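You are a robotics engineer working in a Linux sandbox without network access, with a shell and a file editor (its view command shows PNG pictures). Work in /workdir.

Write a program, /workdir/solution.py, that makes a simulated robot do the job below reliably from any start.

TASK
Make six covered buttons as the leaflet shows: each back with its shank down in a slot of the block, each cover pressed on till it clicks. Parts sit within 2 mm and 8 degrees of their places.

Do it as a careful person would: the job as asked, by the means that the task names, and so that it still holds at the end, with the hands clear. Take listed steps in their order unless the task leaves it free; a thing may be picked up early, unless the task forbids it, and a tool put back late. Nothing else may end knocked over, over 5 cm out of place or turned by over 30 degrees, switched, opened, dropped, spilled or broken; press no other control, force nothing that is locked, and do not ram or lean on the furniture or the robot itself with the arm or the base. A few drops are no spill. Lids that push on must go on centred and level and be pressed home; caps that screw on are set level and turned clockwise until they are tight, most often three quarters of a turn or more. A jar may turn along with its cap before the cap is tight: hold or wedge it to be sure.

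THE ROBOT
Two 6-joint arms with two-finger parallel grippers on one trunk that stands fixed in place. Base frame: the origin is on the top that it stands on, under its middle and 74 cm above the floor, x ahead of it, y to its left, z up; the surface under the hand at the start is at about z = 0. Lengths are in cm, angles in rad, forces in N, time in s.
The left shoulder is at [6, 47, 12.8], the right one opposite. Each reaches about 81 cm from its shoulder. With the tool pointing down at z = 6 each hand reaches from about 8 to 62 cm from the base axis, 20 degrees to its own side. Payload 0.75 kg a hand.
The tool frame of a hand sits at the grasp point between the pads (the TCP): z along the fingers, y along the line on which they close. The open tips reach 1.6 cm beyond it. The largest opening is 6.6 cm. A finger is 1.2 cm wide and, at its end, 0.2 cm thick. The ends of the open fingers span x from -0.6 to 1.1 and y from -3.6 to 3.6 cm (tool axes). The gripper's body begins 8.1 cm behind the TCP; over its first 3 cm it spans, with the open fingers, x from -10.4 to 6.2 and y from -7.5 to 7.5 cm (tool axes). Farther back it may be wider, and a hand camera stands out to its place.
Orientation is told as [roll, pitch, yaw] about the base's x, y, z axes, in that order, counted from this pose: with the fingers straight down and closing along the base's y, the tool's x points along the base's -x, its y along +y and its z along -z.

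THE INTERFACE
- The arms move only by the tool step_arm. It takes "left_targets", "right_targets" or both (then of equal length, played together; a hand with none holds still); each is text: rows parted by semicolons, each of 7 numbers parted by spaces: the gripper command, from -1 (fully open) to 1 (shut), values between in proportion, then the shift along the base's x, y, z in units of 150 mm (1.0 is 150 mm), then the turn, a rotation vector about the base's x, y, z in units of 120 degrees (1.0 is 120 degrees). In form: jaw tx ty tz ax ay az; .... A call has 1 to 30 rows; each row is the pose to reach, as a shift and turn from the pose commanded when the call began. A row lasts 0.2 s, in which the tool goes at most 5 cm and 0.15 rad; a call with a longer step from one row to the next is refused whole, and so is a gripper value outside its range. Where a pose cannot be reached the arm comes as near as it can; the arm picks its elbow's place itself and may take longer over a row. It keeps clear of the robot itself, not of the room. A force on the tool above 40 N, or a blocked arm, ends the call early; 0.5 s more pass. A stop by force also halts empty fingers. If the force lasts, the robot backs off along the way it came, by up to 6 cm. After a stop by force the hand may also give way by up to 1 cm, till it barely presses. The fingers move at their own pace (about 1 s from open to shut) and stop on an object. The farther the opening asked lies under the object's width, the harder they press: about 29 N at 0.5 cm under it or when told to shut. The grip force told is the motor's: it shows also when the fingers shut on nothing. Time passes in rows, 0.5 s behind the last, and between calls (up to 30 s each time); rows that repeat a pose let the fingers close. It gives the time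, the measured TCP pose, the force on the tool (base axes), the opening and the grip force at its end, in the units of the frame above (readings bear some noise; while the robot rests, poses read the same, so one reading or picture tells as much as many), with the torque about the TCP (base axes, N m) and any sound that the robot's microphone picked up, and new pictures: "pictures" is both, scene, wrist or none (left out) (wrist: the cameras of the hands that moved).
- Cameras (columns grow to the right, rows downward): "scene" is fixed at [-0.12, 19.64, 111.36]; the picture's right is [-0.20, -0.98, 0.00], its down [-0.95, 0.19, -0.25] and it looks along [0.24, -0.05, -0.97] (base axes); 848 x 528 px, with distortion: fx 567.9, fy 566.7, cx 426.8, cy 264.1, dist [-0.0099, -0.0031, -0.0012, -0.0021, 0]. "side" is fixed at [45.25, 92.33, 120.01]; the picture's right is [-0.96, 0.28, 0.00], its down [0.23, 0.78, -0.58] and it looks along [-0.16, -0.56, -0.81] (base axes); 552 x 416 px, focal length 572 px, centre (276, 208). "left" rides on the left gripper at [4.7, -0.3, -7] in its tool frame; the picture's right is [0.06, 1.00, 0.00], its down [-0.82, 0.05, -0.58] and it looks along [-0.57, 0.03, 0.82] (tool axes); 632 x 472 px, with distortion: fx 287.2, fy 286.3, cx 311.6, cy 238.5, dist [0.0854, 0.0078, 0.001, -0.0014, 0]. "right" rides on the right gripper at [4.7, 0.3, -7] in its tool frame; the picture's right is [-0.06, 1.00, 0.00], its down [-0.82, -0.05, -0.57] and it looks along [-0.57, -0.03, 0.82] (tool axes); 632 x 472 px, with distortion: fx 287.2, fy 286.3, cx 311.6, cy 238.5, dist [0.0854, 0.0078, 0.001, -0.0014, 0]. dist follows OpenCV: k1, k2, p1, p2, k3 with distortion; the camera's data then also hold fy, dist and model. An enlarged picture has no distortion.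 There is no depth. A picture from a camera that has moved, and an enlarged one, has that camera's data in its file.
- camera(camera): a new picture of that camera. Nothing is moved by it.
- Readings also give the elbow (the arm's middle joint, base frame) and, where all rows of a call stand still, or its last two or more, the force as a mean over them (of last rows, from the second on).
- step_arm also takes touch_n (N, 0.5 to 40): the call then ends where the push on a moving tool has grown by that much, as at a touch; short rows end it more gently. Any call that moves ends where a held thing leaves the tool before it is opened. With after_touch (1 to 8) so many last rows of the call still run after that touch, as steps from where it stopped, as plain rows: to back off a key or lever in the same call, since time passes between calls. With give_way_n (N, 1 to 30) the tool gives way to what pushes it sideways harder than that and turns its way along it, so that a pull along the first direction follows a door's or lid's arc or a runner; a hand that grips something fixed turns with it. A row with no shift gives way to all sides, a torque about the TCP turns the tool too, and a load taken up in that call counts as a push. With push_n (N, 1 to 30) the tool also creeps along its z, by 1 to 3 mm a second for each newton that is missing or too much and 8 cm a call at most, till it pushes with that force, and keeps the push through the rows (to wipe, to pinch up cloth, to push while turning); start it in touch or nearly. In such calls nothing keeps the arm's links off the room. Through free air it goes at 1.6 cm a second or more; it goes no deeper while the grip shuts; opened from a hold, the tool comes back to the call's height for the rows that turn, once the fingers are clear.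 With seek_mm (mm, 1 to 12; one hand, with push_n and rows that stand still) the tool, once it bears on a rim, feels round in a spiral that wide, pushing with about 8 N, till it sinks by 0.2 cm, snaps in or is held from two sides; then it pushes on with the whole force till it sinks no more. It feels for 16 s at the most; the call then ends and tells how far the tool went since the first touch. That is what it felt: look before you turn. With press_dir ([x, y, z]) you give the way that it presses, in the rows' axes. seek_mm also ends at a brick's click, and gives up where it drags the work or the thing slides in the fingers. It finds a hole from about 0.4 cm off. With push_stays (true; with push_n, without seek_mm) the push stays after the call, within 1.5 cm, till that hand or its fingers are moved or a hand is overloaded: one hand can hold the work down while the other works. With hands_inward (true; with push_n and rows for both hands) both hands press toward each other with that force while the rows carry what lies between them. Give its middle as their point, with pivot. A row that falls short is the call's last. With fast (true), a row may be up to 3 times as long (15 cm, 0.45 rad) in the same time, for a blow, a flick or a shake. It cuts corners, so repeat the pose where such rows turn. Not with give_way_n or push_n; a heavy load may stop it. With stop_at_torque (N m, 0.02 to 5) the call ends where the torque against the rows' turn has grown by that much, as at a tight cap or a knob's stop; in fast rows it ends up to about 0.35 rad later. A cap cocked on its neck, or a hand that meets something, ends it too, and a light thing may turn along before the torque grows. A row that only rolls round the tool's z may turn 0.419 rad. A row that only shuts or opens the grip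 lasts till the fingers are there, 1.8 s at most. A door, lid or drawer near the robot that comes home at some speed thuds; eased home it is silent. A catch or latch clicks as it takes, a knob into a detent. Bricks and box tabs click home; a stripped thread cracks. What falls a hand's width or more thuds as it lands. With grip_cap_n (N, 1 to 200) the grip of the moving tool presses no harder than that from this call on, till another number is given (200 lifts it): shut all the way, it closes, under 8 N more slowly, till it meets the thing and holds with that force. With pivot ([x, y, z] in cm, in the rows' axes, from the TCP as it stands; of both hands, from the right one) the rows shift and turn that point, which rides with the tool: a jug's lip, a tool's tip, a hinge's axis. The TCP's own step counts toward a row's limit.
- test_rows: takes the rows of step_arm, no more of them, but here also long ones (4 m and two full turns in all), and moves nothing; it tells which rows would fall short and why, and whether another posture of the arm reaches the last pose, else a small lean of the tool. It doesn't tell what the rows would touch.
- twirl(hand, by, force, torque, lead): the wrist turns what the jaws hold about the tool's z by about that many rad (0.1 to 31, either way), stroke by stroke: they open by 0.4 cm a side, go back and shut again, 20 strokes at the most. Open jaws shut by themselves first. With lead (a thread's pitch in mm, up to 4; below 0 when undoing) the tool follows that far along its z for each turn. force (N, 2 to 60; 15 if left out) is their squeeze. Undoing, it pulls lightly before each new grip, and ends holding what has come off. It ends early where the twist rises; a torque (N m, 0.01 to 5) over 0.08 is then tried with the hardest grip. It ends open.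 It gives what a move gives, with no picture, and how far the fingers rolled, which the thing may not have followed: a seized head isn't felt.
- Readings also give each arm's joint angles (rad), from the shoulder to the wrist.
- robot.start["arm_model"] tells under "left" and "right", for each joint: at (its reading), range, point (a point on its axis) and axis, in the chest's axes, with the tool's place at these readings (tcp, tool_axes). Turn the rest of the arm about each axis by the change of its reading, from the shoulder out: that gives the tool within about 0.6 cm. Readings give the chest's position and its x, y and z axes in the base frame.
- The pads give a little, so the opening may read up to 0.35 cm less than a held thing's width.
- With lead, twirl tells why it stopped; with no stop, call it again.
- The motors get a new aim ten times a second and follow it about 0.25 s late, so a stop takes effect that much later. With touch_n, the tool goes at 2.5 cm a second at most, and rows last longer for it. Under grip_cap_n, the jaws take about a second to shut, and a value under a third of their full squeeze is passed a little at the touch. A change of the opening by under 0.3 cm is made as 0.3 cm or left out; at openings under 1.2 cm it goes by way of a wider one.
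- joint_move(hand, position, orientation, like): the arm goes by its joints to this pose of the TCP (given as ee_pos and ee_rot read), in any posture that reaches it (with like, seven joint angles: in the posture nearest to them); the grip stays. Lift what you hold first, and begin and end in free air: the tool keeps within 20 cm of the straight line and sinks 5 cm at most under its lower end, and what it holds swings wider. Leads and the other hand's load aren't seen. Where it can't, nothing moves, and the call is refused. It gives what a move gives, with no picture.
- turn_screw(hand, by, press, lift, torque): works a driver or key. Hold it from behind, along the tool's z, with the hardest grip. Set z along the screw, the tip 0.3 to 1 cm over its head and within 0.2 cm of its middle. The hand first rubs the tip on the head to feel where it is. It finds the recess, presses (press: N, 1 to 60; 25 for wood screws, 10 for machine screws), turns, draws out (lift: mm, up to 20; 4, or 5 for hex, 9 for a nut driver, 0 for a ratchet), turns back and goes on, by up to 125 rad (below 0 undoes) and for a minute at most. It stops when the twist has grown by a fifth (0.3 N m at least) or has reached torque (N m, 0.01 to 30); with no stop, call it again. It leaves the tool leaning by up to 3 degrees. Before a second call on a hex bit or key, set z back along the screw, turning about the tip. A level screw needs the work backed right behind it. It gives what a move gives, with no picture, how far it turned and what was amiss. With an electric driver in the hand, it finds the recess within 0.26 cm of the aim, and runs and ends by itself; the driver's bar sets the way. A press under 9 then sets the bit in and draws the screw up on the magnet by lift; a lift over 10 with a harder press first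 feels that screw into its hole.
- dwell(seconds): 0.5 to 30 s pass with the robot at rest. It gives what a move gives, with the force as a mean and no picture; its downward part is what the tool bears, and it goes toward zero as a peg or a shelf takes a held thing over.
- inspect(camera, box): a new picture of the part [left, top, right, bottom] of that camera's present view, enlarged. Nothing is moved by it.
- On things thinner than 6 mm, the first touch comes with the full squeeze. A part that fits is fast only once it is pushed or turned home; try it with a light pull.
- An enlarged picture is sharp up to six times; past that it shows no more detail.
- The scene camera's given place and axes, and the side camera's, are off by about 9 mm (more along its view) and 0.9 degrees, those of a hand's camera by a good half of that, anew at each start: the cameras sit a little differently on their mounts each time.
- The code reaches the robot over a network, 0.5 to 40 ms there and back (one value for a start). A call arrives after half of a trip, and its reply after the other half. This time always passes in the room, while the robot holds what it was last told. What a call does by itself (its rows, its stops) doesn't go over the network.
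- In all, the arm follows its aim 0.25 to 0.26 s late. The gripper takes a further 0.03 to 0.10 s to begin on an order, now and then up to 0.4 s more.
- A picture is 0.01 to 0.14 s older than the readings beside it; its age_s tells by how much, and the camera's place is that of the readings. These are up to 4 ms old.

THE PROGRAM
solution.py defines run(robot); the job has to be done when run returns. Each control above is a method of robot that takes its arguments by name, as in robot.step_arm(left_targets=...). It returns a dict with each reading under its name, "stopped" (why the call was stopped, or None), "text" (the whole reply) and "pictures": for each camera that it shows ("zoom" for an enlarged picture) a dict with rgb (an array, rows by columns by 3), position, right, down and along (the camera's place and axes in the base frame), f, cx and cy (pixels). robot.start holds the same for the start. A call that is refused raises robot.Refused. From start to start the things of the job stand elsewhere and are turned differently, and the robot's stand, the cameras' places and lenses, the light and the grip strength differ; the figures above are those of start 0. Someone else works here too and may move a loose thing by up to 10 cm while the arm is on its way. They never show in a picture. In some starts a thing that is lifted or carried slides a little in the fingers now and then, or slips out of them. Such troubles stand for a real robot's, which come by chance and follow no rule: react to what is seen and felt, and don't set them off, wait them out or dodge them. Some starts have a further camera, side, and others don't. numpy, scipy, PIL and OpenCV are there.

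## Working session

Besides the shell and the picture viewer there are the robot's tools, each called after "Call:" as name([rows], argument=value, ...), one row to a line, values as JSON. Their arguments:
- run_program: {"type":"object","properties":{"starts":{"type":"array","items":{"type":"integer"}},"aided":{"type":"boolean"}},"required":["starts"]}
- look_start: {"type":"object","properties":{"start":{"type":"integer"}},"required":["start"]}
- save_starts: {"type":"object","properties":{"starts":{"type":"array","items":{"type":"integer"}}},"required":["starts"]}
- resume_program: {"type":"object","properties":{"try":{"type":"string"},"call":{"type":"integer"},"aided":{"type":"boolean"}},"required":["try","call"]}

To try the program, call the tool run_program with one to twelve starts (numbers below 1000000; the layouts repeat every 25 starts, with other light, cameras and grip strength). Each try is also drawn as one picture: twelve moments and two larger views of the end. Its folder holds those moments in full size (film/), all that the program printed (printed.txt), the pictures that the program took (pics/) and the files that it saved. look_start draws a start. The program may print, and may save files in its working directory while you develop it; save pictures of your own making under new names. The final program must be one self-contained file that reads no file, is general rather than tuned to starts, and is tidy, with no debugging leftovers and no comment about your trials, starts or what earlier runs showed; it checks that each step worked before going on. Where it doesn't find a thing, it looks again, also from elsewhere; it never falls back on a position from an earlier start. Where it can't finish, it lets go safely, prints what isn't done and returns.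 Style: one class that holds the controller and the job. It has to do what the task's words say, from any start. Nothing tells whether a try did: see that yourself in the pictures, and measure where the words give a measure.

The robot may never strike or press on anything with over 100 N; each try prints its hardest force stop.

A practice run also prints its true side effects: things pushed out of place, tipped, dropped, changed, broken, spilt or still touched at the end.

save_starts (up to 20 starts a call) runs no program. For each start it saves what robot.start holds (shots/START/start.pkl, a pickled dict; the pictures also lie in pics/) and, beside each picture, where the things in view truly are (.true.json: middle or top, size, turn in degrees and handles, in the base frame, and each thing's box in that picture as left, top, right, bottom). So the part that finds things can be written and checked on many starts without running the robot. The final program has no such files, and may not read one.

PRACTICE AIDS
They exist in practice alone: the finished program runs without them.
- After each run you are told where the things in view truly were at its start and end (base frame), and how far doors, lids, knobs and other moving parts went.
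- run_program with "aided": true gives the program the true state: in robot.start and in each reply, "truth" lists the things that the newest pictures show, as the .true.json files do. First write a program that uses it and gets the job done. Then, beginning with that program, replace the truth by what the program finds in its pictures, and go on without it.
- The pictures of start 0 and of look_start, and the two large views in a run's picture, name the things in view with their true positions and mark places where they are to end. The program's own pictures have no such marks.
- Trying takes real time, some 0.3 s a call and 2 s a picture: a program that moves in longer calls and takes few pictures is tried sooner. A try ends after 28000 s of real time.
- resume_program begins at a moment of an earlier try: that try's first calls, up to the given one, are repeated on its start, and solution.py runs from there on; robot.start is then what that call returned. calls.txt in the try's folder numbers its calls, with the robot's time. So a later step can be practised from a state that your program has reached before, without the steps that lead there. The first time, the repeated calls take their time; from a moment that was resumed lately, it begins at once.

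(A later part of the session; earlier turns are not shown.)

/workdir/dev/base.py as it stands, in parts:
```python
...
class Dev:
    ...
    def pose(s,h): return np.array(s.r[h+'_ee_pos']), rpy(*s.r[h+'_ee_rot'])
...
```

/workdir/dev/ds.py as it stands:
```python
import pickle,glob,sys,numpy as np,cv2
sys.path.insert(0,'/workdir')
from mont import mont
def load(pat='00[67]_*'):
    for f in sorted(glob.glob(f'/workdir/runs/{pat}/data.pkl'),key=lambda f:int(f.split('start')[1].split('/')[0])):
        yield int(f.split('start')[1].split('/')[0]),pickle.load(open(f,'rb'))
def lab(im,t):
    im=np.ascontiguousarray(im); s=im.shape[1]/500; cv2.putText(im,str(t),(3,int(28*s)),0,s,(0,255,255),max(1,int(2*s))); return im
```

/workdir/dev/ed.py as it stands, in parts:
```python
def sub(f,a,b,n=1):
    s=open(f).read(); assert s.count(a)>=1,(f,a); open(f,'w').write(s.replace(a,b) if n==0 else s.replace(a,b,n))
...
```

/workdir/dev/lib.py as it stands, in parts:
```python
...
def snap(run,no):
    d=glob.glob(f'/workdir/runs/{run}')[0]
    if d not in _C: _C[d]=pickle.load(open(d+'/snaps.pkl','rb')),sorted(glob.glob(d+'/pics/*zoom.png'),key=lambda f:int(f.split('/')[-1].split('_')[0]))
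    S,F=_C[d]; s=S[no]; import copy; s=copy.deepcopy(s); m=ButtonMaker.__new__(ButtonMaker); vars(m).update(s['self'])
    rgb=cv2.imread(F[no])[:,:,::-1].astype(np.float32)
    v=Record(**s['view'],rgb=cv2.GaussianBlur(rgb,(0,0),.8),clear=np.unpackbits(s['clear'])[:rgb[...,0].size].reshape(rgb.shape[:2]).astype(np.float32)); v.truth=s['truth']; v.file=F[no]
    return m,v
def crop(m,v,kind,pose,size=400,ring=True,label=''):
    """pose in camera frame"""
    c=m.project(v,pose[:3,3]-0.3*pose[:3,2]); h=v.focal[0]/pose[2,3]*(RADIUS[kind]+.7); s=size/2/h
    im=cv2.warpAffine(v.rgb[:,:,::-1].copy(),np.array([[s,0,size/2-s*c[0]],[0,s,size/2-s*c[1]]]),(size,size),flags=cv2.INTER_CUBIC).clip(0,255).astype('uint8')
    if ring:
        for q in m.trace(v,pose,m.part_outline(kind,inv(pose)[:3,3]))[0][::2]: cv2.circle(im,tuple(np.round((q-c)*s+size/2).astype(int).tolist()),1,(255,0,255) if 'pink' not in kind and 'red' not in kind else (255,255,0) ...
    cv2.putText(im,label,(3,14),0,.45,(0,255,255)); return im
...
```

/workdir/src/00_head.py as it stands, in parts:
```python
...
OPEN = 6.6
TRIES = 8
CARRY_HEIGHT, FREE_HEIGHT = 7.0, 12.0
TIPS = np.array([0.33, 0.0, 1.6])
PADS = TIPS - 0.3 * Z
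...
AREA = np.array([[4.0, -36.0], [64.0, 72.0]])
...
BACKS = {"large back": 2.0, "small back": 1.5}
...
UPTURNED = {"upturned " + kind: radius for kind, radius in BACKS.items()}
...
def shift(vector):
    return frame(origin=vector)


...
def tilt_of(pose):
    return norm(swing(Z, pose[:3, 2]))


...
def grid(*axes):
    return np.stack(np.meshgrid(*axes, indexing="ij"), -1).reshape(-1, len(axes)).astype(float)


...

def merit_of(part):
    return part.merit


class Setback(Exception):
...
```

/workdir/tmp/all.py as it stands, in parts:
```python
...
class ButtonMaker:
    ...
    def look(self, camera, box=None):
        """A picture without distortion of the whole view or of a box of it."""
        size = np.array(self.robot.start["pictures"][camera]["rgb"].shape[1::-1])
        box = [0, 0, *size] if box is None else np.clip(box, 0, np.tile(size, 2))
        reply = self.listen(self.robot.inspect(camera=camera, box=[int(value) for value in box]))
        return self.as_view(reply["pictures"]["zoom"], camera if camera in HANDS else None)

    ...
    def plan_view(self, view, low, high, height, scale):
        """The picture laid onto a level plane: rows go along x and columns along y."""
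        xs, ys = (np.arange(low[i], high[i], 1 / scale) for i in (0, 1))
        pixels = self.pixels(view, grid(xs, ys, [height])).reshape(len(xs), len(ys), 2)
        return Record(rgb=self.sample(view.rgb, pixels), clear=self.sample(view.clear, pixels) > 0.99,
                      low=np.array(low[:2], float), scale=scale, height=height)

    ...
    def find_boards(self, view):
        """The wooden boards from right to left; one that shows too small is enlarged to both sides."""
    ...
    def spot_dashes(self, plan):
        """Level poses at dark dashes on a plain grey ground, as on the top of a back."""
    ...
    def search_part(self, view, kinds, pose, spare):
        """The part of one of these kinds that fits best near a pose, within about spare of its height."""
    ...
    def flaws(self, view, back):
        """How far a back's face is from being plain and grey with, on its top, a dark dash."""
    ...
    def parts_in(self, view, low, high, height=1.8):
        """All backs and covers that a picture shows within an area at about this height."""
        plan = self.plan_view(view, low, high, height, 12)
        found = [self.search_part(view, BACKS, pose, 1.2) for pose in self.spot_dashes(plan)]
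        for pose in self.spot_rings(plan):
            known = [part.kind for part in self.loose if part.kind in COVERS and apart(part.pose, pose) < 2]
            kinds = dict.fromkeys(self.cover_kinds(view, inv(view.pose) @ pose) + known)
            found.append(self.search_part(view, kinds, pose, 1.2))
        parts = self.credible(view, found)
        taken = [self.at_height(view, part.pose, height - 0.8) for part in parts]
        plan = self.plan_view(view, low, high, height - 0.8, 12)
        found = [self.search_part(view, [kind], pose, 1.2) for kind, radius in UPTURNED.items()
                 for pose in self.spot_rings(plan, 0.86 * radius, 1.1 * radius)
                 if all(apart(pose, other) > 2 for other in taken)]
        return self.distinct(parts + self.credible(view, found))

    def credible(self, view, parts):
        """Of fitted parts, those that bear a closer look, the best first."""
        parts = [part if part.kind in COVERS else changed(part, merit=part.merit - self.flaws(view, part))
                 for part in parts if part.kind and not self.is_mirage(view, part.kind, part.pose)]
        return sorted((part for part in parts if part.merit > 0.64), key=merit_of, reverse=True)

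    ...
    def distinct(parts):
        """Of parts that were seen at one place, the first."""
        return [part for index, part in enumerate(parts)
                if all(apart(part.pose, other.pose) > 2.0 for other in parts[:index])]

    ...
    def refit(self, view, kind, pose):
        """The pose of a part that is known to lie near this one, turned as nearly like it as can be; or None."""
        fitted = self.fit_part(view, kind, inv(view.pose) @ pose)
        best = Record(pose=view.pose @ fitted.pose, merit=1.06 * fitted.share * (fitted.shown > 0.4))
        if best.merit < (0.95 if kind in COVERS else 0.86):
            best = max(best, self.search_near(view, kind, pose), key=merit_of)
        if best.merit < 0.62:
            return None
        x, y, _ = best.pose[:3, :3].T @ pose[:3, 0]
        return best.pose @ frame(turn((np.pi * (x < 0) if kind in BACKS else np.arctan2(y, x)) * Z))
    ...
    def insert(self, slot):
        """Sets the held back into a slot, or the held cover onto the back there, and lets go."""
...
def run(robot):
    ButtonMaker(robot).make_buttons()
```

```bash
cd /workdir && cat src/30_survey.py
```

```text
    # ------------------------------------------------------------------ finding things

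    def seat(self, kind, slot):
        """The pose of a part that is home at this slot."""
        return self.block @ shift(SLOTS[slot] + SHAPES[kind].seat * Z)

    def body(self, kind, margin):
        """Points that enclose a part, a back's shank left out."""
        radius = RADIUS[kind]
        rims = [(radius / 2, 0), (radius, -0.4), (radius, -1.4)] if kind in COVERS else [(radius, 0), (radius, -0.8)]
        return np.vstack([self.circle(height * Z, size + margin, 24)[:, :3] for size, height in rims])

    def outlook(self, hand, point, distance):
        """The cost and the pose for pointing the tool at a point from this far."""
        bearing = turn(self.to_polar(hand, frame(DOWN, point))[0] * Z)
        return self.easiest(hand, [
            (3 * np.hypot(x, y), frame(bearing @ turn([x, y, 0]) @ turn(roll * Z) @ DOWN, point) @ shift(-distance * Z))
            for x, y, roll in grid([0, -0.25, 0.25], [0, 0.3, -0.25, -0.45, -0.65], np.arange(-2.4, 2.5, 0.6))])

    def calibrate(self, hand):
        """Finds the hand's camera from its fingers, and the hand's true pose from the block."""
        arm = self.arms[hand]
        for spot, distance in (([-2, 0, 0], 12), ([-4, -4, 0], 10), ([-5, 3, 0], 15), ([0, -7, 0], 8)):
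            self.travel(hand, self.outlook(hand, carry(self.block, spot), distance)[1], FREE_HEIGHT)
            camera = self.find_fingers(self.look(hand))
            if camera is None:
                continue
            arm.camera, arm.calibrated = camera, hand == "right"
            seen = self.find_block(self.look(hand), self.block[:2, 3] - 7, self.block[:2, 3] + 7)
            if seen is not None and (hand == "left" or apart(seen, self.block) < 3.4):
                self.learn(hand, self.block @ inv(seen) @ self.where(hand))
                arm.calibrated = True
                break
        if not arm.calibrated:
            raise Setback(f"the {hand} camera does not make out its fingers and the block")
        if hand == "left":
            # The arm knows places on the table better than the scene camera does.
            mend = shift(-arm.offset * [1, 1, 0])
            self.block, self.leaflet, self.scene_error = mend @ self.block, mend @ self.leaflet, mend @ self.scene_error
            arm.offset[:2] = 0

    def find_fixtures(self):
        """Clears the scene camera's view and finds the block, the leaflet and the boards."""
        self.park("right")
        self.park("left", 1.3)
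        view = self.look_at("scene", grid([14, 48], [-6, 34], [BLOCK_TOP]))
        seen = self.find_block(view, [15, -10], [48, 38])
        if seen is not None:
            seen = self.at_height(view, levelled(seen), BLOCK_TOP)
            if self.block is None or apart(seen, self.block) > 1:
                self.block = seen
        if self.block is None:
            raise Setback("the block is not to be seen")
        view = self.look("scene")
        leaflet, self.boards = self.find_leaflet(view), self.find_boards(view)
        if leaflet is None and self.leaflet is None:
            raise Setback("the leaflet is not to be seen")
        self.leaflet = self.leaflet if leaflet is None else leaflet

    def survey(self):
        """Takes stock of everything on the table and in the block."""
        self.find_fixtures()
        if not all(arm.calibrated for arm in self.arms.values()):
            for hand in HANDS:
                self.calibrate(hand)
                self.park(hand)
            self.find_fixtures()
        parts, size = [], np.ptp(AREA, axis=0) / [2, 3]
        for low in AREA[0] + size * grid(range(2), range(3)) - 2:
            high = low + size + 4
            view = self.look_at("scene", grid(*zip(low, high), [1.5]))
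            for part in self.parts_in(view, low, high):
                top = self.ground(self.at_height(view, part.pose, 2)[:3, 3]) + min(1.5, SHAPES[part.kind].height)
                parts.append(changed(part, pose=self.at_height(view, levelled(part.pose), top)))
        self.loose = self.distinct(sorted(parts, key=lambda part: (part.kind in UPTURNED, -part.merit)))
        doubtful = [(kind, slot) for slot, kind in self.filled.items()
                    if all(apart(part.pose, self.seat(kind, slot)) > (1.2 if part.kind == kind else 3.5)
                           for part in self.loose)]
        self.note([])
        for kind, slot in STEPS[:len(SLOTS)]:
            others = [part for part in self.loose
                      if part.kind not in BACKS or apart(part.pose, self.seat(kind, slot)) > 0.8]
            if len(others) < len(self.loose) and slot not in self.filled:
                self.loose = others
                doubtful.append((kind, slot))
        for kind, slot in doubtful:
            self.check_slot(kind, slot)

    def note(self, parts):
        """Brings the list of loose parts up to date; no back counts as upturned where none of its size is missing."""
        parts = [part for part in self.distinct(parts + self.loose)
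                 if not any(upright(part.kind) == kind and apart(part.pose, self.seat(kind, slot)) < 2
                            for slot, kind in self.filled.items())]
        known = [part.kind for part in parts if part.merit > 0.75] + [kind for kind, slot in STEPS if slot in self.filled]
        self.loose = [part for part in parts if part.kind not in UPTURNED or known.count(upright(part.kind)) < 3]

    def glance(self, hand, point, span):
        """The parts that the hand's camera shows round a point."""
        parts = self.parts_in(self.look(hand), point[:2] - span, point[:2] + span, self.ground(point) + 1.7)
        self.note(parts)
        return [part for part in self.loose if any(part is seen for seen in parts)]

    def recognise(self, hand, part):
        """Looks at a part that was seen before; it may turn out to lie the other way up or to lean steeply."""
        for seen in self.glance(hand, part.pose[:3, 3], 8):
            if upright(seen.kind) == upright(part.kind) and apart(seen.pose, part.pose) < 3:
                return seen
        view = self.look(hand)
        seen = max((self.search_near(view, part.kind, levelled(part.pose) @ frame(turn(0.6 * axis), 0.4 * Z))
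                    for axis in (X, Y, -X, -Y)), key=merit_of)
        if seen.merit < 0.75 or not self.credible(view, [seen]):
            raise Setback(f"the {part.kind} is not where it was seen")
        self.note([seen])
        return seen

    def sweep(self, kind):
        """Looks for a part with the hands' cameras, first where the scene camera's view may be blocked."""
        beside_leaflet = carry(self.leaflet, grid([8], [-26, 26], [1]))
        for point in [*beside_leaflet, *grid([13], [0], [1]), *grid([32, 18, 48], range(-24, 67, 15), [1])]:
            hand = "left" if point[1] > 0 else "right"
            pose = self.outlook(hand, point, 12)[1]
            if pose is not None:
                self.make_way_for(hand)
                self.travel(hand, pose, FREE_HEIGHT)
                if any(upright(part.kind) == kind for part in self.glance(hand, point, 16)):
                    return

    def make_way_for(self, hand):
        self.park(HANDS[hand == "left"])
        self.arms[hand].gap = OPEN

    def from_block(self, points):
        return outside(self.block, BLOCK_HALF, points)

    def from_boards(self, points):
        return np.min([outside(board.pose, board.half, points) for board in self.boards], axis=0, initial=99)

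    def ground(self, point):
        return BLOCK_TOP if self.from_block(point) < 0 else BOARD_TOP * (self.from_boards(point) < 0)

    def track_block(self, view):
        """Corrects the hand's height and lean, and the block's place, by a picture of the left camera."""
        arm, tool = self.arms["left"], self.where("left")
        masked = changed(view, clear=view.clear.copy())
        if arm.held:
            self.hide(masked, carry(inv(arm.camera) @ arm.held.pose, self.body(arm.held.kind, 0.06)))
        fitted = self.fit_block(masked, self.block, 0.3)
        if fitted.share < 0.75:
            fitted = max(fitted, self.fit_block(masked, self.block, 0.9), key=lambda fit: fit.share)
        if fitted.share < 0.5:
            raise Setback("the block is not where it was")
        pivot = shift(tool[:3, 3])
        mend = pivot @ frame(turn(swing(fitted.pose[:3, 2], Z))) @ inv(pivot)
        mend = shift((BLOCK_TOP - (mend @ fitted.pose)[2, 3]) * Z) @ mend
        self.block, view.pose = mend @ fitted.pose, mend @ view.pose
        self.learn("left", mend @ tool)

    def check_slot(self, kind, slot):
        """Looks whether this part sits in this slot; gives how high over home it sits, or None."""
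        self.make_way_for("left")
        self.filled[slot] = kind
        now, middle = self.where("left"), self.seat(kind, slot)[:3, 3]
        slack = 1 if kind in BACKS else 1.8
        for distance in (6, 3.5):
            if norm((now[:3, 3] - middle)[:2]) < 2 and distance == 6:
                self.travel("left", shift((9 - now[2, 3]) * Z) @ now, 9)
            else:
                self.travel("left", self.outlook("left", middle, distance)[1], 9)
            view = self.look("left")
            self.track_block(view)
            seat = self.seat(kind, slot)
            seen = self.refit(view, kind, seat)
            if seen is not None and apart(seen, seat) < 0.2 * slack and tilt_of(seen) < 0.13 * slack:
                if (seen - seat)[2, 3] < 0.35 * slack:
                    self.note([])
                    return (seen - seat)[2, 3]
        self.filled[slot] = next(back for back, place in STEPS if place == slot)
        if kind in BACKS:
            del self.filled[slot]
        self.note(self.parts_in(view, middle[:2] - 4, middle[:2] + 4, middle[2] + 0.5))
        return None
```

```bash
cd /workdir && cat src/40_job.py; ls dev; cat dev/wrap.py dev/inject.py dev/ed.py dev/lib.py dev/t5.py
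```

```text
    # ------------------------------------------------------------------ taking and putting down

    def elbow_room(self, points, ignored=None):
        """How far points near the table are, on the level, from the parts, posts and edges that rise above them."""
        tops = [(part.pose[:3, 3], RADIUS[part.kind]) for part in self.loose if part is not ignored]
        tops += [(self.seat(kind, slot)[:3, 3], RADIUS[kind]) for slot, kind in self.filled.items()]
        tops += [(post - 0.6 * Z, 1.2) for board in self.boards[1:] for post in carry(board.pose, POSTS)]
        heights = points[..., 2]
        gaps = [np.where(heights < top[2] + 0.8, norm((points - top)[..., :2], axis=-1) - radius, 99)
                for top, radius in tops]
        return np.min([*gaps, np.where(heights < BLOCK_TOP, self.from_block(points), 99),
                       np.where(heights < BOARD_TOP, self.from_boards(points), 99)], axis=0)

    def plan_grasp(self, hand, part, pitches=PITCHES):
        """The cost and the tool pose of the best grasp of a part by its rim, the hand pitched by one of these."""
        shape, now = SHAPES[part.kind], self.where(hand)
        ground = self.ground(part.pose[:3, 3])
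        foot = carry(part.pose, [*self.body(part.kind, 0), -shape.height * Z])[:, 2].min()
        fingers = np.vstack([(FINGER + (RADIUS[part.kind] + 0.75) * Y) * [1, side, 1] for side in (-1, 1)])
        failed = [pose for pose in self.failed_grasps if apart(pose, part.pose) < 4]
        options = []
        for angle in np.arange(24) * np.pi / 12:
            turned = part.pose @ frame(turn(angle * Z), -shape.grip * Z)
            across, closing = turned[:3, :2].T
            cost = 6 * abs(closing[2]) + 1.5 * abs(np.sin(angle)) * (part.kind in BACKS)
            cost += sum(1.5 * max(0, -across @ pose[:3, 0]) + abs(closing @ pose[:3, 1]) for pose in failed)
            cost += 0.3 * (1 + across @ now[:3, 0]) * (apart(now, part.pose) < 6)
            leans = grid(pitches, [0, -0.1, 0.1, -np.arctan2(closing[2], turned[2, 2])])
            poses = [turned @ frame(turn(side * X) @ turn(pitch * Y) @ DOWN) @ shift(-PADS) for pitch, side in leans]
            points = np.array([carry(pose, fingers) for pose in poses])
            rooms = np.minimum(self.elbow_room(np.maximum(points, [-99, -99, ground]), part),
                               6 * (points[..., 2] - foot + 0.3)).min(1)
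            for (pitch, side), room, pose in zip(np.abs(leans), np.maximum(rooms, -1), poses):
                cramped = 2 * max(0, 1.3 - room) + 12 * max(0, 0.3 - room)
                options.append((cost + 3 * pitch + 6 * pitch**2 + 8 * np.sqrt(side) + cramped, pose))
        return self.easiest(hand, options)

    def holds(self, hand):
        held = self.arms[hand].held
        return bool(held) and abs(self.state[hand + "_finger_gap"] + 0.1 - 2 * RADIUS[held.kind]) < 0.45

    def descend(self, hand, grasp):
        """Brings the open fingers down to a grasp; tells whether they got there."""
        above = grasp @ shift(-1.3 * Z)
        self.move(hand, above, within=0.25)
        if (self.where(hand) - above)[2, 3] > 0.45:
            return False
        self.move(hand, grasp)
        pushed = 0
        for _ in range(6):
            miss = (grasp - self.where(hand))[:3, 3]
            miss[2] *= not 0 < miss[2] < 0.22
            pushed -= min(miss[2], 0)
            if abs(miss @ grasp[:3, 1]) < 0.07 and norm(miss) < 0.14 or norm(miss) > 1 or pushed > 1.4:
                break
            self.nudge(hand, 0.8 * miss)
        return (self.where(hand) - grasp)[2, 3] < 0.35

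    def pick(self, hand, part, pitches=PITCHES):
        """Looks at a part from close by, grips it by its rim and lifts it."""
        def settled(pose):
            return levelled(pose) if part.kind in UPTURNED and tilt_of(pose) < 0.25 else pose

        def planned():
            pose = self.plan_grasp(hand, part, pitches)[1]
            if pose is None:
                raise Setback(f"the {part.kind} is out of the {hand} hand's reach")
            return pose

        arm = self.arms[hand]
        self.make_way_for(hand)
        self.travel(hand, shift(4.5 * Z) @ planned(), FREE_HEIGHT)
        part = self.recognise(hand, part)
        part.pose = settled(part.pose)
        grasp, arm.gap = planned(), 2 * RADIUS[part.kind] + 1.5
        self.travel(hand, grasp @ shift(-2 * Z), CARRY_HEIGHT)
        pose = self.refit(self.look(hand), part.kind, part.pose)
        if pose is None:
            raise Setback(f"the {part.kind} is gone from under the hand")
        if not self.descend(hand, settled(pose) @ inv(part.pose) @ grasp):
            raise Setback(f"the fingers do not get down beside the {part.kind}")
        arm.held = Record(kind=part.kind, pose=inv(self.where(hand)) @ settled(pose))
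        self.set_gap(hand, 0)
        if not self.holds(hand):
            self.release(hand)
            raise Setback(f"the fingers did not close on the {part.kind}")
        self.loose = [other for other in self.loose if other is not part]
        self.move(hand, shift(1.6 * Z) @ self.where(hand), 0.5)

    def release(self, hand):
        arm = self.arms[hand]
        gap, arm.held = 2 * RADIUS[arm.held.kind] + 1.3, None
        self.set_gap(hand, gap)
        self.move(hand, shift(2.5 * Z) @ self.where(hand))

    def free_place(self, hand, tool, near=None):
        """A free, even place that the left hand reaches, with room for the tool at this pose relative to it."""
        options = []
        near, pull = (self.where(hand), 0.02) if near is None else (near, 2.0)
        for spot in grid(np.arange(12, 44, 1.5), np.arange(-10, 62 if hand == "left" else 16, 1.5), [0]):
            spot[2] = self.ground(spot)
            room = min(self.elbow_room(spot), self.from_block(spot), abs(self.from_boards(spot)))
            stretch = max(0, norm((spot - self.arms["left"].shoulder)[:2]) - 56)
            if room > 2.6 and stretch < 7:
                cost = 1.5 * max(0, 4.6 - room) + 0.5 * stretch + 3 * spot[2] + 0.3 * max(0, 15 - norm(spot))
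                options += [(cost + pull * apart(shift(spot), near), frame(turn(yaw * Z), spot) @ tool)
                            for yaw in np.arange(12) * np.pi / 6]
        pose = self.easiest(hand, options)[1]
        if pose is None:
            raise Setback("there is no free place on the table")
        return pose @ inv(tool)

    def lay_down(self, hand, near=None):
        """Puts the held part down at a free place, lowering it till the arm is held up."""
        held = self.arms[hand].held
        tool = shift(SHAPES[held.kind].height * Z) @ inv(held.pose)
        goal = self.free_place(hand, tool, near) @ tool
        self.travel(hand, shift(1.8 * Z) @ goal, CARRY_HEIGHT)
        self.move(hand, shift(0.8 * Z) @ goal)
        start = self.where(hand)[2, 3]
        for step in range(1, 7):
            self.nudge(hand, -0.35 * Z, 2)
            lag = self.where(hand)[2, 3] - start + 0.35 * step
            if lag > 0.3:
                self.nudge(hand, (lag - 0.1) * Z)
                break
        part = Record(kind=held.kind, pose=levelled(self.where(hand) @ held.pose), merit=1.0)
        self.note([part])
        self.release(hand)
        return part

    def take(self, part):
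        """Gets a part into the left hand; where that can't reach it, the right one passes it over the table."""
        costs = {hand: self.plan_grasp(hand, part)[0] + 1.5 * (hand == "right") for hand in HANDS}
        hand = min(costs, key=costs.get)
        if costs[hand] == np.inf:
            self.failed_grasps.append(part.pose)
            raise Setback(f"neither hand reaches the {part.kind}")
        try:
            self.pick(hand, part)
        except Setback:
            self.failed_grasps.append(self.where(hand))
            raise
        askew = abs(self.arms[hand].held.pose[1, 2]) > 0.2
        if hand == "right" or askew:
            self.pick("left", self.lay_down(hand))

    def turn_over(self):
        """Regrips an upturned back with the hand leaning far one way, and lets it go leaning the other way."""
        taking = frame(turn(0.66 * Y) @ DOWN, 0.6 * Z) @ shift(-PADS)
        tipping = frame(turn(-1.3 * Y) @ DOWN, [1.5, 0, 4.2]) @ shift(-PADS)
        self.pick("left", self.lay_down("left", self.free_place("left", taking)), [0.66])
        self.travel("left", self.free_place("left", tipping) @ tipping, FREE_HEIGHT)
        self.release("left")

    def choose(self, kind):
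        """The most promising loose part of a kind, whichever way up."""
        def failures(part):
            return sum(apart(pose, part.pose) < 4 for pose in self.failed_grasps)

        def candidates():
            return [part for part in self.loose if upright(part.kind) == kind]

        if not any(failures(part) < (3 if part.merit > 0.78 else 1) for part in candidates()):
            self.sweep(kind)
        if not candidates():
            raise Setback(f"no {kind} is to be seen")
        return min(candidates(), key=lambda part: (failures(part), part.merit < 0.72, apart(part.pose, self.block)))

    def fetch(self, kind):
        """Gets a part of this kind into the left hand, the right way up."""
        for _ in range(3):
            self.take(self.choose(kind))
            if self.arms["left"].held.kind == kind:
                return
            self.turn_over()
            self.survey()
        raise Setback(f"the {kind} does not turn over")

    # ------------------------------------------------------------------ assembling

    def feel_in(self, slot):
        """Centres the held part just over its seat and touches down lightly; tells whether it went in."""
        held = self.arms["left"].held
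        foot = -SHAPES[held.kind].height * Z
        depth = 0.8 if held.kind in BACKS else 0.7

        def miss():
            return carry(self.where("left") @ held.pose, foot) - carry(self.seat(held.kind, slot), foot + depth * Z)

        for _ in range(3):
            for _ in range(8):
                *level, height = miss()
                if norm(level) < 0.06 and height < 0.4:
                    break
                self.nudge("left", [*(-0.7 * np.array(level)), 0 if 0.08 < height < 0.35 else 0.22 - height])
            asked = 0.3
            self.nudge("left", -(miss()[2] + asked) * Z, 3)
            if miss()[2] > -0.22 and norm(miss()[:2]) < 0.16:
                self.nudge("left", -miss() * [1, 1, 0] - 0.22 * Z)
                asked += 0.22
            if miss()[2] < -0.22 or self.clicked:
                self.nudge("left", (asked - depth - 0.1) * Z, 3)
                return True
            self.nudge("left", (asked + 0.2) * Z)
        return False

    def insert(self, slot):
        """Sets the held back into a slot, or the held cover onto the back there, and lets go."""
        arm = self.arms["left"]
        kind = arm.held.kind

        def goal(lift, yaw):
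            return shift(lift * Z) @ self.seat(kind, slot) @ frame(turn(yaw * Z)) @ inv(arm.held.pose)

        def measure():
            view = self.look("left")
            pose = self.refit(view, kind, self.where("left") @ arm.held.pose)
            if pose is None or not self.holds("left"):
                raise Setback(f"the {kind} does not sit well in the fingers")
            arm.held.pose = inv(self.where("left")) @ pose
            self.track_block(view)

        yaws = np.arange(0, 2 * np.pi, np.pi if kind in BACKS else np.pi / 12)
        yaw = min(yaws, key=lambda yaw: self.strain("left", goal(0, yaw)))
        self.travel("left", goal(2.8, yaw), CARRY_HEIGHT)
        measure()
        self.clicked = False
        for _ in range(4):
            if self.strain("left", goal(0, yaw)) == np.inf:
                raise Setback(f"the {kind} can't be set in as it is held")
            self.move("left", goal(1.4, yaw))
            measure()
            if self.feel_in(slot):
                if self.clicked and kind in COVERS:
                    self.pressed.add(slot)
                return self.release("left")
        raise Setback(f"the {kind} does not go in")

    def press(self, kind, slot, rise):
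        """Presses on the middle of a cover with the shut fingers, harder and harder till it clicks."""
        top, now = self.seat(kind, slot)[:3, 3] + rise * Z, self.where("left")
        poses = [frame(turn(yaw * Z) @ DOWN, top) @ shift(-TIPS) for yaw in np.arange(24) * np.pi / 12]
        touch = self.easiest("left", [(0.3 * norm(turn_of(pose @ inv(now))), pose) for pose in poses])[1]
        if touch is None:
            raise Setback(f"the fingers can't be set on the {kind}")
        self.set_gap("left", 0)
        self.move("left", shift(0.7 * Z) @ touch, within=0.2)
        self.clicked = False
        self.nudge("left", (touch - self.where("left"))[:3, 3] - 0.3 * Z, 4)
        # Each joint is commanded as far beyond its place as its share of a straight push needs.
        q = self.joints("left", self.reading("left"))
        give = self.levers("left", q).T @ -Z / STIFFNESS
        pushes = [self.forward("left", q + force * give) for force in range(0, 33, 4)]
        for count in range(1, len(pushes)):
            clicked = self.clicked
            self.send("left", [pushes[count - 1]] + [pushes[count]] * 3)
            if clicked or apart(self.where("left"), touch) > 0.8:
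                break
        self.send("left", pushes[count::-2] + pushes[:1])
        self.move("left", shift(2 * Z) @ touch)
        if self.clicked:
            self.pressed.add(slot)

    def do_step(self, kind, slot):
        if self.filled.get(slot) != kind and slot not in self.pressed:
            for part in self.loose:
                if part.kind != kind and self.from_block(part.pose[:3, 3]) < 0 and part.merit > 0.7:
                    if apart(part.pose, self.seat(kind, slot)) < RADIUS[kind] + RADIUS[part.kind] + 1.5:
                        self.take(part)
                        self.lay_down("left")
            self.fetch(kind)
            self.insert(slot)
        rise = self.check_slot(kind, slot)
        if rise is not None and not self.is_done(kind, slot):
            self.press(kind, slot, rise)
            rise = self.check_slot(kind, slot)
        if not self.is_done(kind, slot):
            raise Setback(f"the {kind} is not home")

    def is_done(self, kind, slot):
        return slot in self.filled if kind in BACKS else slot in self.pressed and self.filled.get(slot) == kind

    def let_go(self):
        """Empties both hands, putting down what they still hold."""
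        for hand, arm in self.arms.items():
            if arm.held:
                self.set_gap(hand, 0)
                if self.state[hand + "_finger_gap"] > 0.5:
                    self.lay_down(hand)
                else:
                    self.release(hand)

    def attempt(self, action, *arguments):
        """Tells whether an action came to its end."""
        try:
            action(*arguments)
        except (Setback, self.robot.Refused) as trouble:
            print(f"Setback: {trouble}.")
            return False
        return True

    def make_buttons(self):
        """Works through the steps, and takes stock at first, after each setback and at the end."""
        tries, surveyed = dict.fromkeys(STEPS, 0), False
        while surveyed or any(self.attempt(self.let_go) and self.attempt(self.survey) for _ in range(5)):
            steps = [(kind, slot) for kind, slot in STEPS if not self.is_done(kind, slot)
                     and tries[kind, slot] < TRIES and (kind in BACKS or slot in self.filled)]
            if not steps:
                break
            tries[steps[0]] += 1
            surveyed = self.attempt(self.do_step, *steps[0]) and len(steps) > 1
        self.attempt(self.let_go)
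        for hand in HANDS:
            self.attempt(self.park, hand)
        undone = [f"{kind} (slot {slot + 1})" for kind, slot in STEPS if not self.is_done(kind, slot)]
        print("Not done: " + ", ".join(undone) if undone else "All six buttons are made.")


def run(robot):
    ButtonMaker(robot).make_buttons()
base.py
calcover.py
collect.py
crops.py
dbg1.py
dbg2.py
drops.py
ds.py
ed.py
evalfit.py
evalscene.py
exp1.py
exp2.py
exp3.py
flips.py
flips2.py
inject.py
layouts.py
leaf.py
lib.py
meas_block.py
meas_finger.py
meas_finger2.py
meas_finger3.py
meas_kin.py
meas_parts.py
meas_parts2.py
mkbench.py
plot2.py
plot3.py
plot4.py
probe.py
slides.py
spy.py
t1.py
t2.py
t3.py
t4.py
t5.py
test_detect.py
test_scene.py
tex.py
wrap.py


import time,pickle,copy,traceback
np.set_printoptions(precision=2,suppress=True,linewidth=250)
LOG=[]; SNAPS=[]
class Spy:
    def __init__(s,r): s.r=r; s.start=r.start; s.Refused=r.Refused; s.n=0; s.last=r.start.get('truth') or []; s.t0=time.time(); s.scene={}
    def __getattr__(s,name):
        f=getattr(s.r,name)
        def g(**k):
            o=f(**k); s.n+=1
            if o.get('truth') and name!='step_arm': s.last=o['truth']
            if k.get('camera')=='scene':
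                if k['box'][:3]==[0,0,848]: s.scene={}
                s.scene.update({(t['name'],tuple(t['centre'])):t for t in o.get('truth') or [] if 'centre' in t})
            ex={a:b for a,b in o.items() if (a not in s.start and 'mean' not in a and a!='truth' and 'allow' not in a and a!='stops so far') or (a=='stopped' and b)}
            if ex and name=='step_arm': LOG.append(f'{s.n}     ! {ex}')
            return o
        return g
def fmt(v):
    if isinstance(v,np.ndarray) and v.shape==(4,4): return f"{v[:3,3]}t{np.degrees(np.arccos(min(1,abs(v[2,2])))):.0f}y{np.degrees(np.arctan2(-v[0,1],v[1,1])):.0f}"
    if isinstance(v,Record):
        if hasattr(v,'rgb'): return f'pic{getattr(v,"no","")}'
        if hasattr(v,'share'): return f'share {v.share:.2f} shown {v.shown:.2f} {fmt(v.pose)}'
        return f"{v.kind}{fmt(v.pose)}m{getattr(v,'merit',0):.2f}"
    if isinstance(v,(list,tuple)): return '('+', '.join(map(fmt,v))+')'
    if isinstance(v,float): return f'{v:.2f}'
    return str(v)
DEPTH=[0]
def wrap(name,pre):
    f=getattr(ButtonMaker,name)
    def g(self,*a,**k):
        head=lambda:f"{self.robot.n} {' '*DEPTH[0]}{name}{fmt(a)}"
        if pre: LOG.append(head()+f' @{time.time()-self.robot.t0:.0f}s')
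        DEPTH[0]+=1
        try: o=f(self,*a,**k)
        except Setback as e:
            if not getattr(e,'told',0): e.told=1; LOG.append(head()+f' SETBACK {e} pic{len(SNAPS)-1} gaps {self.state["left_finger_gap"]} {self.state["right_finger_gap"]}')
            raise
        finally: DEPTH[0]-=1
        x=''
        if name=='nudge': x=fmt(self.where(a[0])); o_=''
        elif name=='set_gap': x=f"{self.state[a[0]+'_finger_gap']} {fmt(self.where(a[0]))} room {self.clearance(a[0],self.where(a[0])):.1f}"
        elif name=='survey': x=fmt(self.loose)+' leaflet '+fmt(self.leaflet)+'\n      TRUTH '+'; '.join(f"{t['name'].replace('button ','')} {t['centre']} T{t['tilt']}" for t in self.robot.scene.values() if t['name'].endswith(('n back','n cover','block')))
        elif name=='calibrate': arm=self.arms[a[0]]; x=f'{arm.offset} {np.degrees(arm.twist)} {arm.camera[:3,3]}'
        elif name=='track_block': arm=self.arms['left']; x=f'{fmt(self.block)} {arm.offset} {np.degrees(arm.twist)} held {fmt(arm.held)}'
        elif name=='check_slot':
            c=[t for t in self.robot.last if t['name'].replace('button ','')==a[0]]
            if c: t=min(c,key=lambda t:norm(t['centre']-self.seat(*a)[:3,3])); x=f"TRUE {t['centre']} {t['tilt']}"
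        if not pre or x or o is not None: LOG.append(head()+f" -> {'' if isinstance(o,dict) or o is None and x else fmt(o)} {x}")
        return o
    setattr(ButtonMaker,name,g)
for n in 'do_step survey sweep pick lay_down insert press check_slot calibrate turn_over'.split():
    if hasattr(ButtonMaker,n): wrap(n,True)
for n in 'nudge set_gap refit find_block track_block glance plan_grasp feel_in find_fingers'.split(): wrap(n,False)
_look=ButtonMaker.look
def look(self,camera,box=None):
    v=_look(self,camera,box); v.no=len(SNAPS)
    st={k:copy.deepcopy(x) for k,x in vars(self).items() if k not in('robot','state')}; st['state']={k:x for k,x in self.state.items() if k not in('pictures','truth','text','arm_model')}
    SNAPS.append(dict(n=self.robot.n,self=st,view={k:copy.deepcopy(x) for k,x in vars(v).items() if k not in('rgb','clear')},clear=np.packbits(v.clear>0),truth=self.robot.last))
    return v
ButtonMaker.look=look
def run(robot):
    r=Spy(robot)
    try: ButtonMaker(r).make_buttons()
    finally:
        print(f'{time.time()-r.t0:.0f} s real, {len(SNAPS)} pictures')
        open('log.txt','w').write('\n'.join(LOG)+'\n'); pickle.dump(SNAPS,open('snaps.pkl','wb'))

import random
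RNG=random.Random(int(1e6*time.time())%99991); INJ=dict(on=None,n=0,P=0.3,MAX=6)
_travel=ButtonMaker.travel
def travel(self,hand,goal,height):
    arm=self.arms[hand]
    if arm.held and INJ['n']<INJ['MAX'] and RNG.random()<INJ['P']:
        INJ['on']=(hand,1-2*(2*RADIUS[arm.held.kind]+.6)/OPEN); INJ['n']+=1; LOG.append(f'{self.robot.n} INJECT {hand} {arm.held.kind}')
    try: return _travel(self,hand,goal,height)
    finally: INJ['on']=None
ButtonMaker.travel=travel
def step_arm(s,**k):
    if INJ['on']:
        hand,jaw=INJ['on']; INJ['on']=None; rows=k[hand+'_targets'].split(';'); i=RNG.randrange(0,max(1,len(rows)-6))
        for j in range(i,min(i+3,len(rows)-1)): rows[j]=' '.join([f'{jaw:.3f}']+rows[j].split()[1:])
        k[hand+'_targets']=';'.join(rows); LOG.append(f'{s.n} INJECT row {i} of {len(rows)}')
    return Spy.__getattr__(s,'step_arm')(**k)
Spy.step_arm=step_arm
def sub(f,a,b,n=1):
    s=open(f).read(); assert s.count(a)>=1,(f,a); open(f,'w').write(s.replace(a,b) if n==0 else s.replace(a,b,n))
def swap(f,name,new):
    import re
    s=open(f).read(); a=s.index(f'    def {name}(')
    m=re.search(r'\n\n+(    (def |@|# ---)|def )',s[a:]); b=a+m.start()+1 if m else len(s)
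    open(f,'w').write(s[:a]+new.strip('\n')+'\n'+s[b:])
H,P,T,R,A,M,S,J=[f'/workdir/src/{n}.py' for n in '00_head 10_pictures 12_things 14_parts 20_arm 22_motion 30_survey 40_job'.split()]
import glob,sys
sys.path.insert(0,'/workdir/dev')
from ds import *
exec(compile(''.join(open(f).read() for f in sorted(glob.glob('/workdir/src/*.py'))),'/workdir/tmp/all.py','exec'))
open('/workdir/tmp/all.py','w').write(''.join(open(f).read() for f in sorted(glob.glob('/workdir/src/*.py'))))
np.set_printoptions(precision=3,suppress=True,linewidth=170)
def draw(m,view,pose,outline,im=None,col=(0,0,255),r=1):
    if im is None: im=np.ascontiguousarray(view.rgb[:,:,::-1]).astype('uint8')
    for q in m.trace(view,pose,outline)[0]:
        if np.all(abs(q)<5000): cv2.circle(im,(int(round(q[0])),int(round(q[1]))),r,col,-1)
    return im
def maker(d):
    m=ButtonMaker.__new__(ButtonMaker); m.scene_error=np.eye(4); st=d['start']; m.state=dict(st); m.arms={}; m.robot=Record(start=st)
    for hand in HANDS:
        a=st['arm_model'][hand]; c=np.array([a['point'][1],a['point'][3],a['point'][5],a['tcp']]); p=st['pictures'][hand]
        cam=inv(m.reading(hand))@frame(Rotation.from_matrix(np.column_stack([p['right'],p['down'],p['along']])).as_matrix(),p['position'])
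        m.arms[hand]=Record(shoulder=c[0]+st['chest position'],lengths=norm(np.diff(c,axis=0),axis=1),gap=OPEN,camera=cam,offsets=np.zeros(6))
    m.where=m.reading
    return m
def getview(m,p):
    m.state.update(p['read']); return m.as_view(p,p['cam'] if p['cam'] in HANDS else None)
_C={}
def snap(run,no):
    d=glob.glob(f'/workdir/runs/{run}')[0]
    if d not in _C: _C[d]=pickle.load(open(d+'/snaps.pkl','rb')),sorted(glob.glob(d+'/pics/*zoom.png'),key=lambda f:int(f.split('/')[-1].split('_')[0]))
    S,F=_C[d]; s=S[no]; import copy; s=copy.deepcopy(s); m=ButtonMaker.__new__(ButtonMaker); vars(m).update(s['self'])
    rgb=cv2.imread(F[no])[:,:,::-1].astype(np.float32)
    v=Record(**s['view'],rgb=cv2.GaussianBlur(rgb,(0,0),.8),clear=np.unpackbits(s['clear'])[:rgb[...,0].size].reshape(rgb.shape[:2]).astype(np.float32)); v.truth=s['truth']; v.file=F[no]
    return m,v
def crop(m,v,kind,pose,size=400,ring=True,label=''):
    """pose in camera frame"""
    c=m.project(v,pose[:3,3]-0.3*pose[:3,2]); h=v.focal[0]/pose[2,3]*(RADIUS[kind]+.7); s=size/2/h
    im=cv2.warpAffine(v.rgb[:,:,::-1].copy(),np.array([[s,0,size/2-s*c[0]],[0,s,size/2-s*c[1]]]),(size,size),flags=cv2.INTER_CUBIC).clip(0,255).astype('uint8')
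    if ring:
        for q in m.trace(v,pose,m.part_outline(kind,inv(pose)[:3,3]))[0][::2]: cv2.circle(im,tuple(np.round((q-c)*s+size/2).astype(int).tolist()),1,(255,0,255) if 'pink' not in kind and 'red' not in kind else (255,255,0),-1)
    cv2.putText(im,label,(3,14),0,.45,(0,255,255)); return im
def bench(f='/workdir/tmp/bench.pkl',want=lambda b:True):
    for b in pickle.load(open(f,'rb')):
        if want(b):
            yield Record(**{**vars(b),'view':Record(**{**vars(b.view),'rgb':b.view.rgb.astype(np.float32),'clear':b.view.clear.astype(np.float32)})})
M0=ButtonMaker.__new__(ButtonMaker)
from lib import *
import lib,time
out=pickle.load(open('../tmp/flips.pkl','rb')); M_=[]
for r,no,kind,c,tilt,hand,dist,t in out:
    m,v=snap(r,no)
    if v.focal[0]/dist<9: continue
    true=np.round((m.block[:3,3]-[3.7,4,2])/5)*5+[3.7,4,2]; c=c+m.block[:3,3]-true
    sp=8 if hand else 20
    if m.sample(v.clear,m.pixels(v,m.circle(c,RADIUS[kind],24)[:,:3])).mean()<.9: continue
    P=m.parts_in(v,c[:2]-sp,c[:2]+sp,c[2]+0.9 if hand else 1.8)
    near=[p for p in P if apart(m.at_height(v,p.pose,c[2]),shift(c))<2.5]
    if near and near[0].kind=='upturned '+kind: M_.append(near[0].merit)
    else: print('miss',r,no,hand,dist,tilt,[(p.kind,round(p.merit,2)) for p in near])
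    o=[(p.kind[9:14],np.round(p.pose[:3,3],1).tolist(),round(p.merit,2)) for p in P if p.kind in UPTURNED and not any(p is q for q in near)]
    if o and '222' not in r: print('other',r,no,o)
print(len(M_),np.percentile(M_,[0,5,50]))
```

```bash
cd /workdir && cat > /tmp/e.py <<'EOF'
import sys; sys.path.insert(0,'/workdir/dev')
from ed import *
sub(H,'''def merit_of(part):
    return part.merit
''','''def merit_of(part):
    """How well a part fits what was seen; a plain disc is matched so easily that it counts for less."""
    return min(part.merit, SURE) if part.kind in UPTURNED else part.merit
''')
sub(H,'TRIES = 8\n','TRIES = 8\nSURE = 0.74\n')
sub(R,"for part in parts]\n        plan = self.plan_view(view, low, high, height - 0.8, 12)","for part in parts if part.merit > SURE]\n        plan = self.plan_view(view, low, high, height - 0.8, 12)")
sub(R,"return self.distinct(parts + self.credible(view, found))","return self.distinct(sorted(parts + self.credible(view, found), key=merit_of, reverse=True))")
sub(R,'''that bear a closer look, the best first."""''','''that bear a closer look."""''')
sub(R,"return sorted((part for part in parts if part.merit > 0.64), key=merit_of, reverse=True)","return [part for part in parts if part.merit > 0.64]")
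sub(R,"best = Record(pose=view.pose @ fitted.pose, merit=1.06","best = Record(kind=kind, pose=view.pose @ fitted.pose, merit=1.06")
sub(S,"key=lambda part: (part.kind in UPTURNED, -part.merit)))","key=merit_of, reverse=True))")
sub(S,"part.merit > 0.75]","part.merit > SURE]")
sub(S,"seen.merit < 0.75 or","seen.merit < SURE or")
EOF
python /tmp/e.py; cd dev; time python t5.py; cat evalscene.py
```

```text
other 017_start204 85 [('small', [29.7, 22.3, 2.8], np.float64(0.97))]
other 017_start209 67 [('small', [41.1, 53.2, 1.5], np.float64(0.92))]
73 [0.697 0.879 0.918]
from lib import *
import lib,time,re
for d in sorted(glob.glob(f'/workdir/runs/{sys.argv[1]}')):
    run=d.split('/')[-1]; lib._C.clear(); snap(run,0); S=list(lib._C.values())[0][0]
    sc=[i for i,s in enumerate(S) if s['view']['hand'] is None]
    ends=[i for i in sc if i+1 not in sc and all(i-k in sc for k in range(8))]
    for e in ends:
        t0=time.time(); parts=[]; size=np.ptp(AREA,axis=0)/[2,3]; th={}
        for no,low in zip(range(e-5,e+1),AREA[0]+size*grid(range(2),range(3))-2):
            m,v=snap(run,no); parts+=[changed(p,pose=m.at_height(v,p.pose,m.ground(m.at_height(v,p.pose,2)[:3,3])+1.5)) for p in m.parts_in(v,low,low+size+4)]
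            th.update({(t['name'],tuple(t['centre'])):dict(t) for t in v.truth if t['name'].endswith(('n back','n cover'))})
        th=list(th.values()); th=[t for t in th if not any(u['centre'][2]>t['centre'][2] and norm(np.subtract(u['centre'],t['centre'])[:2])<1 for u in th)]
        parts=m.distinct(sorted(parts,key=lambda p:-p.merit)); out=[]; es=[0]
        for p in parts:
            t=min(th,key=lambda t:norm(t['centre'][:2]-p.pose[:2,3])); er=norm(t['centre'][:2]-p.pose[:2,3])
            if er>2 or t['name'].replace('button ','')!=p.kind: out.append(f'WRONG {p.kind} {p.pose[:2,3].round()} {p.merit:.2f}')
            else: t['hit']=p.merit
            es+=[apart(p.pose,m.seat(k,s)) for s,k in m.filled.items() if apart(p.pose,m.seat(k,s))<3]
        out+=[f"MISS {t['name']} {t['centre']} {t['tilt']}" for t in th if 'hit' not in t]
        m,v=snap(run,e-7); old=m.block; b=m.find_block(v,[15,-10],[48,38])
        print(run[9:],e,f'{time.time()-t0:.0f}s min',round(min(t.get('hit',1) for t in th),2),f'seat {max(es):.2f}','block',None if b is None else f'{m.fit_block(v,b,.3).share:.2f} {apart(old,m.at_height(v,b,2)):.2f}',*out)
real	2m49.029s
user	2m54.385s
sys	0m0.732s
```

```bash
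cd /workdir/dev && python - <<'EOF'
from ed import *
sub('evalscene.py',"m,v=snap(run,no); parts+=","m,v=snap(run,no); m.boards=B; parts+=")
sub('evalscene.py',"th={}\n","th={}; m,v=snap(run,e-6); B=m.find_boards(v)\n")
sub('evalscene.py',"key=lambda p:-p.merit","key=merit_of,reverse=True")
sub('evalscene.py',"print(run[9:],e,","print(run[9:],e,len(B),")
EOF
(python evalscene.py '016*1[01]?' > /tmp/a.txt 2>&1 &) ; time python evalscene.py '015*' ; sleep 5; cat /tmp/a.txt
```

```text
0 13 2 14s min 0.83 seat 0.00 block 0.84 0.00
0 95 2 13s min 0.81 seat 0.18 block 0.89 0.06
1 13 2 14s min 0.83 seat 0.00 block 0.93 0.01 WRONG upturned large back [26. 37.] 0.94 MISS large button back [25.6, 36.9, 1.6] 24
1 73 2 16s min 0.82 seat 0.19 block 0.85 0.12
1 104 2 14s min 0.88 seat 0.11 block 0.87 0.01
10 13 2 11s min 0.8 seat 0.00 block 0.96 0.01
10 23 2 11s min 0.8 seat 0.00 block 0.96 0.01
10 76 2 13s min 0.79 seat 0.20 block 0.86 0.11
10 114 2 11s min 0.93 seat 0.18 block 0.93 0.12
19 13 2 14s min 0.85 seat 0.00 block 0.95 0.00
19 32 2 14s min 0.84 seat 0.37 block 0.90 0.07
19 102 2 12s min 0.91 seat 0.09 block 0.88 0.08
2 13 2 19s min 0.68 seat 0.00 block 0.93 0.00
2 95 2 14s min 0.96 seat 0.15 block 0.86 0.10
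20 13 2 16s min 0.82 seat 0.00 block 0.93 0.01
20 68 2 14s min 0.81 seat 0.26 block 0.80 0.04
20 102 2 10s min 0.87 seat 0.08 block 0.90 0.07
21 13 2 15s min 0.86 seat 0.00 block 0.94 0.01
21 23 2 23s min 0.86 seat 0.00 block 0.94 0.01
21 109 2 20s min 0.94 seat 0.31 block 0.88 0.24
24 13 2 14s min 0.79 seat 0.00 block 0.90 0.01
24 22 2 13s min 0.79 seat 0.00 block 0.90 0.01
24 103 2 11s min 0.82 seat 0.23 block 0.89 0.21
5 13 2 11s min 0.85 seat 0.00 block 0.93 0.01
5 84 2 13s min 0.85 seat 0.28 block 0.87 0.06
5 106 2 10s min 0.94 seat 0.19 block 0.91 0.12
6 13 2 14s min 0.85 seat 0.00 block 0.83 0.00
6 96 2 13s min 0.89 seat 0.07 block 0.89 0.04
7 13 2 19s min 0.83 seat 0.00 block 0.97 0.00
7 37 2 18s min 0.84 seat 0.40 block 0.91 0.14
7 104 2 13s min 0.93 seat 0.18 block 0.86 0.05
7 113 2 16s min 0.94 seat 0.18 block 0.86 0.05 WRONG upturned small back [2. 1.] 0.65
7 127 2 17s min 0.94 seat 0.18 block 0.91 0.06 WRONG upturned small back [2. 1.] 0.66
9 13 2 19s min 0.75 seat 0.00 block 0.63 0.01 WRONG upturned large back [31. 65.] 0.76 MISS small button back [30.2, 62.5, 0.8] 0
9 95 2 14s min 0.75 seat 0.21 block 0.83 0.14
103 13 2 16s min 0.79 seat 0.00 block 0.69 0.00
103 95 2 11s min 0.83 seat 0.15 block 0.84 0.12
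108 13 2 15s min 0.83 seat 0.00 block 0.75 0.00
108 96 2 12s min 0.92 seat 0.30 block 0.87 0.17
111 13 2 16s min 0.79 seat 0.00 block 0.94 0.00 WRONG upturned large back [27. 29.] 0.93 MISS large button back [26.9, 29.5, 1.6] 24
111 97 2 11s min 0.95 seat 0.27 block 0.90 0.21
112 13 2 14s min 0.86 seat 0.00 block 0.97 0.01
112 95 2 15s min 0.93 seat 0.23 block 0.91 0.15
113 13 2 16s min 0.77 seat 0.00 block 0.95 0.01
113 78 2 14s min 0.8 seat 0.17 block 0.88 0.15
113 100 2 13s min 0.92 seat 0.16 block 0.92 0.06
114 13 2 11s min 0.84 seat 0.00 block 0.94 0.01
114 73 2 10s min 0.85 seat 0.30 block 0.88 0.23
114 103 2 11s min 0.92 seat 0.12 block 0.87 0.04
115 13 2 15s min 0.83 seat 0.00 block 0.95 0.00
115 97 2 14s min 0.93 seat 0.09 block 0.90 0.04
116 13 2 20s min 0.74 seat 0.00 block 0.98 0.00 WRONG upturned small back [21. 36.] 0.88 MISS small button back [20.8, 36.6, 1.6] 0 MISS orange button cover [52.6, -21.5, 0.7] 0
116 96 2 20s min 0.92 seat 0.16 block 0.92 0.04
117 13 2 21s min 0.85 seat 0.00 block 0.92 0.01
117 95 2 18s min 0.87 seat 0.24 block 0.90 0.06
118 13 2 20s min 0.83 seat 0.00 block 0.91 0.01
118 32 2 22s min 0.82 seat 0.32 block 0.87 0.12
118 104 2 15s min 0.95 seat 0.17 block 0.91 0.12
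real	8m28.399s
user	8m36.124s
sys	0m3.116s
```

```bash
cd /workdir/dev && cat > t6.py <<'EOF'
from lib import *
import lib
ims=[]
for run,e,c,kind in [('015_start1',13,[25.6,36.9,2.3],'large back'),('016_start111',13,[26.9,29.5,2.3],'large back'),('016_start116',13,[20.8,36.6,2.3],'small back'),('015_start9',13,[30.2,62.5,1.6],'small back'),('016_start116',13,[52.6,-21.5,1.4],'orange cover')]:
    size=np.ptp(AREA,axis=0)/[2,3]
    for no,low in zip(range(e-5,e+1),AREA[0]+size*grid(range(2),range(3))-2):
        if np.all(c[:2]>low+2) and np.all(c[:2]<low+size+2):
            m,v=snap(run,no); c=np.array(c)
            plan=m.plan_view(v,c[:2]-4,c[:2]+4,1.8,12)
            D=list(m.spot_dashes(plan)); print(run,no,len(D))
            for p in D:
                f=m.search_part(v,BACKS,p,1.2); print('  ',f.kind,f.pose[:3,3],np.degrees(tilt_of(f.pose)),f.merit,m.flaws(v,f) if f.kind else '')
            ims.append(crop(m,v,kind,inv(v.pose)@shift(c),300,False,run))
cv2.imwrite('../tmp/m.png',np.hstack(ims))
EOF
python t6.py
```

```text
015_start1 10 1
   large back [25.427 35.813  5.645] 31.87185494301207 0.735971958604408 0.017200548
016_start111 9 1
   large back [27.446 29.383  1.53 ] 21.162465283604856 0.7019123625963244 0.011826087
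016_start116 10 1
   small back [21.089 36.166  4.833] 16.764161865313117 0.7439428028959602 0.010990843
015_start9 10 1
   small back [29.991 62.884  0.08 ] 16.108979384531253 0.75528856067442 0.015707368
016_start116 11 0
```

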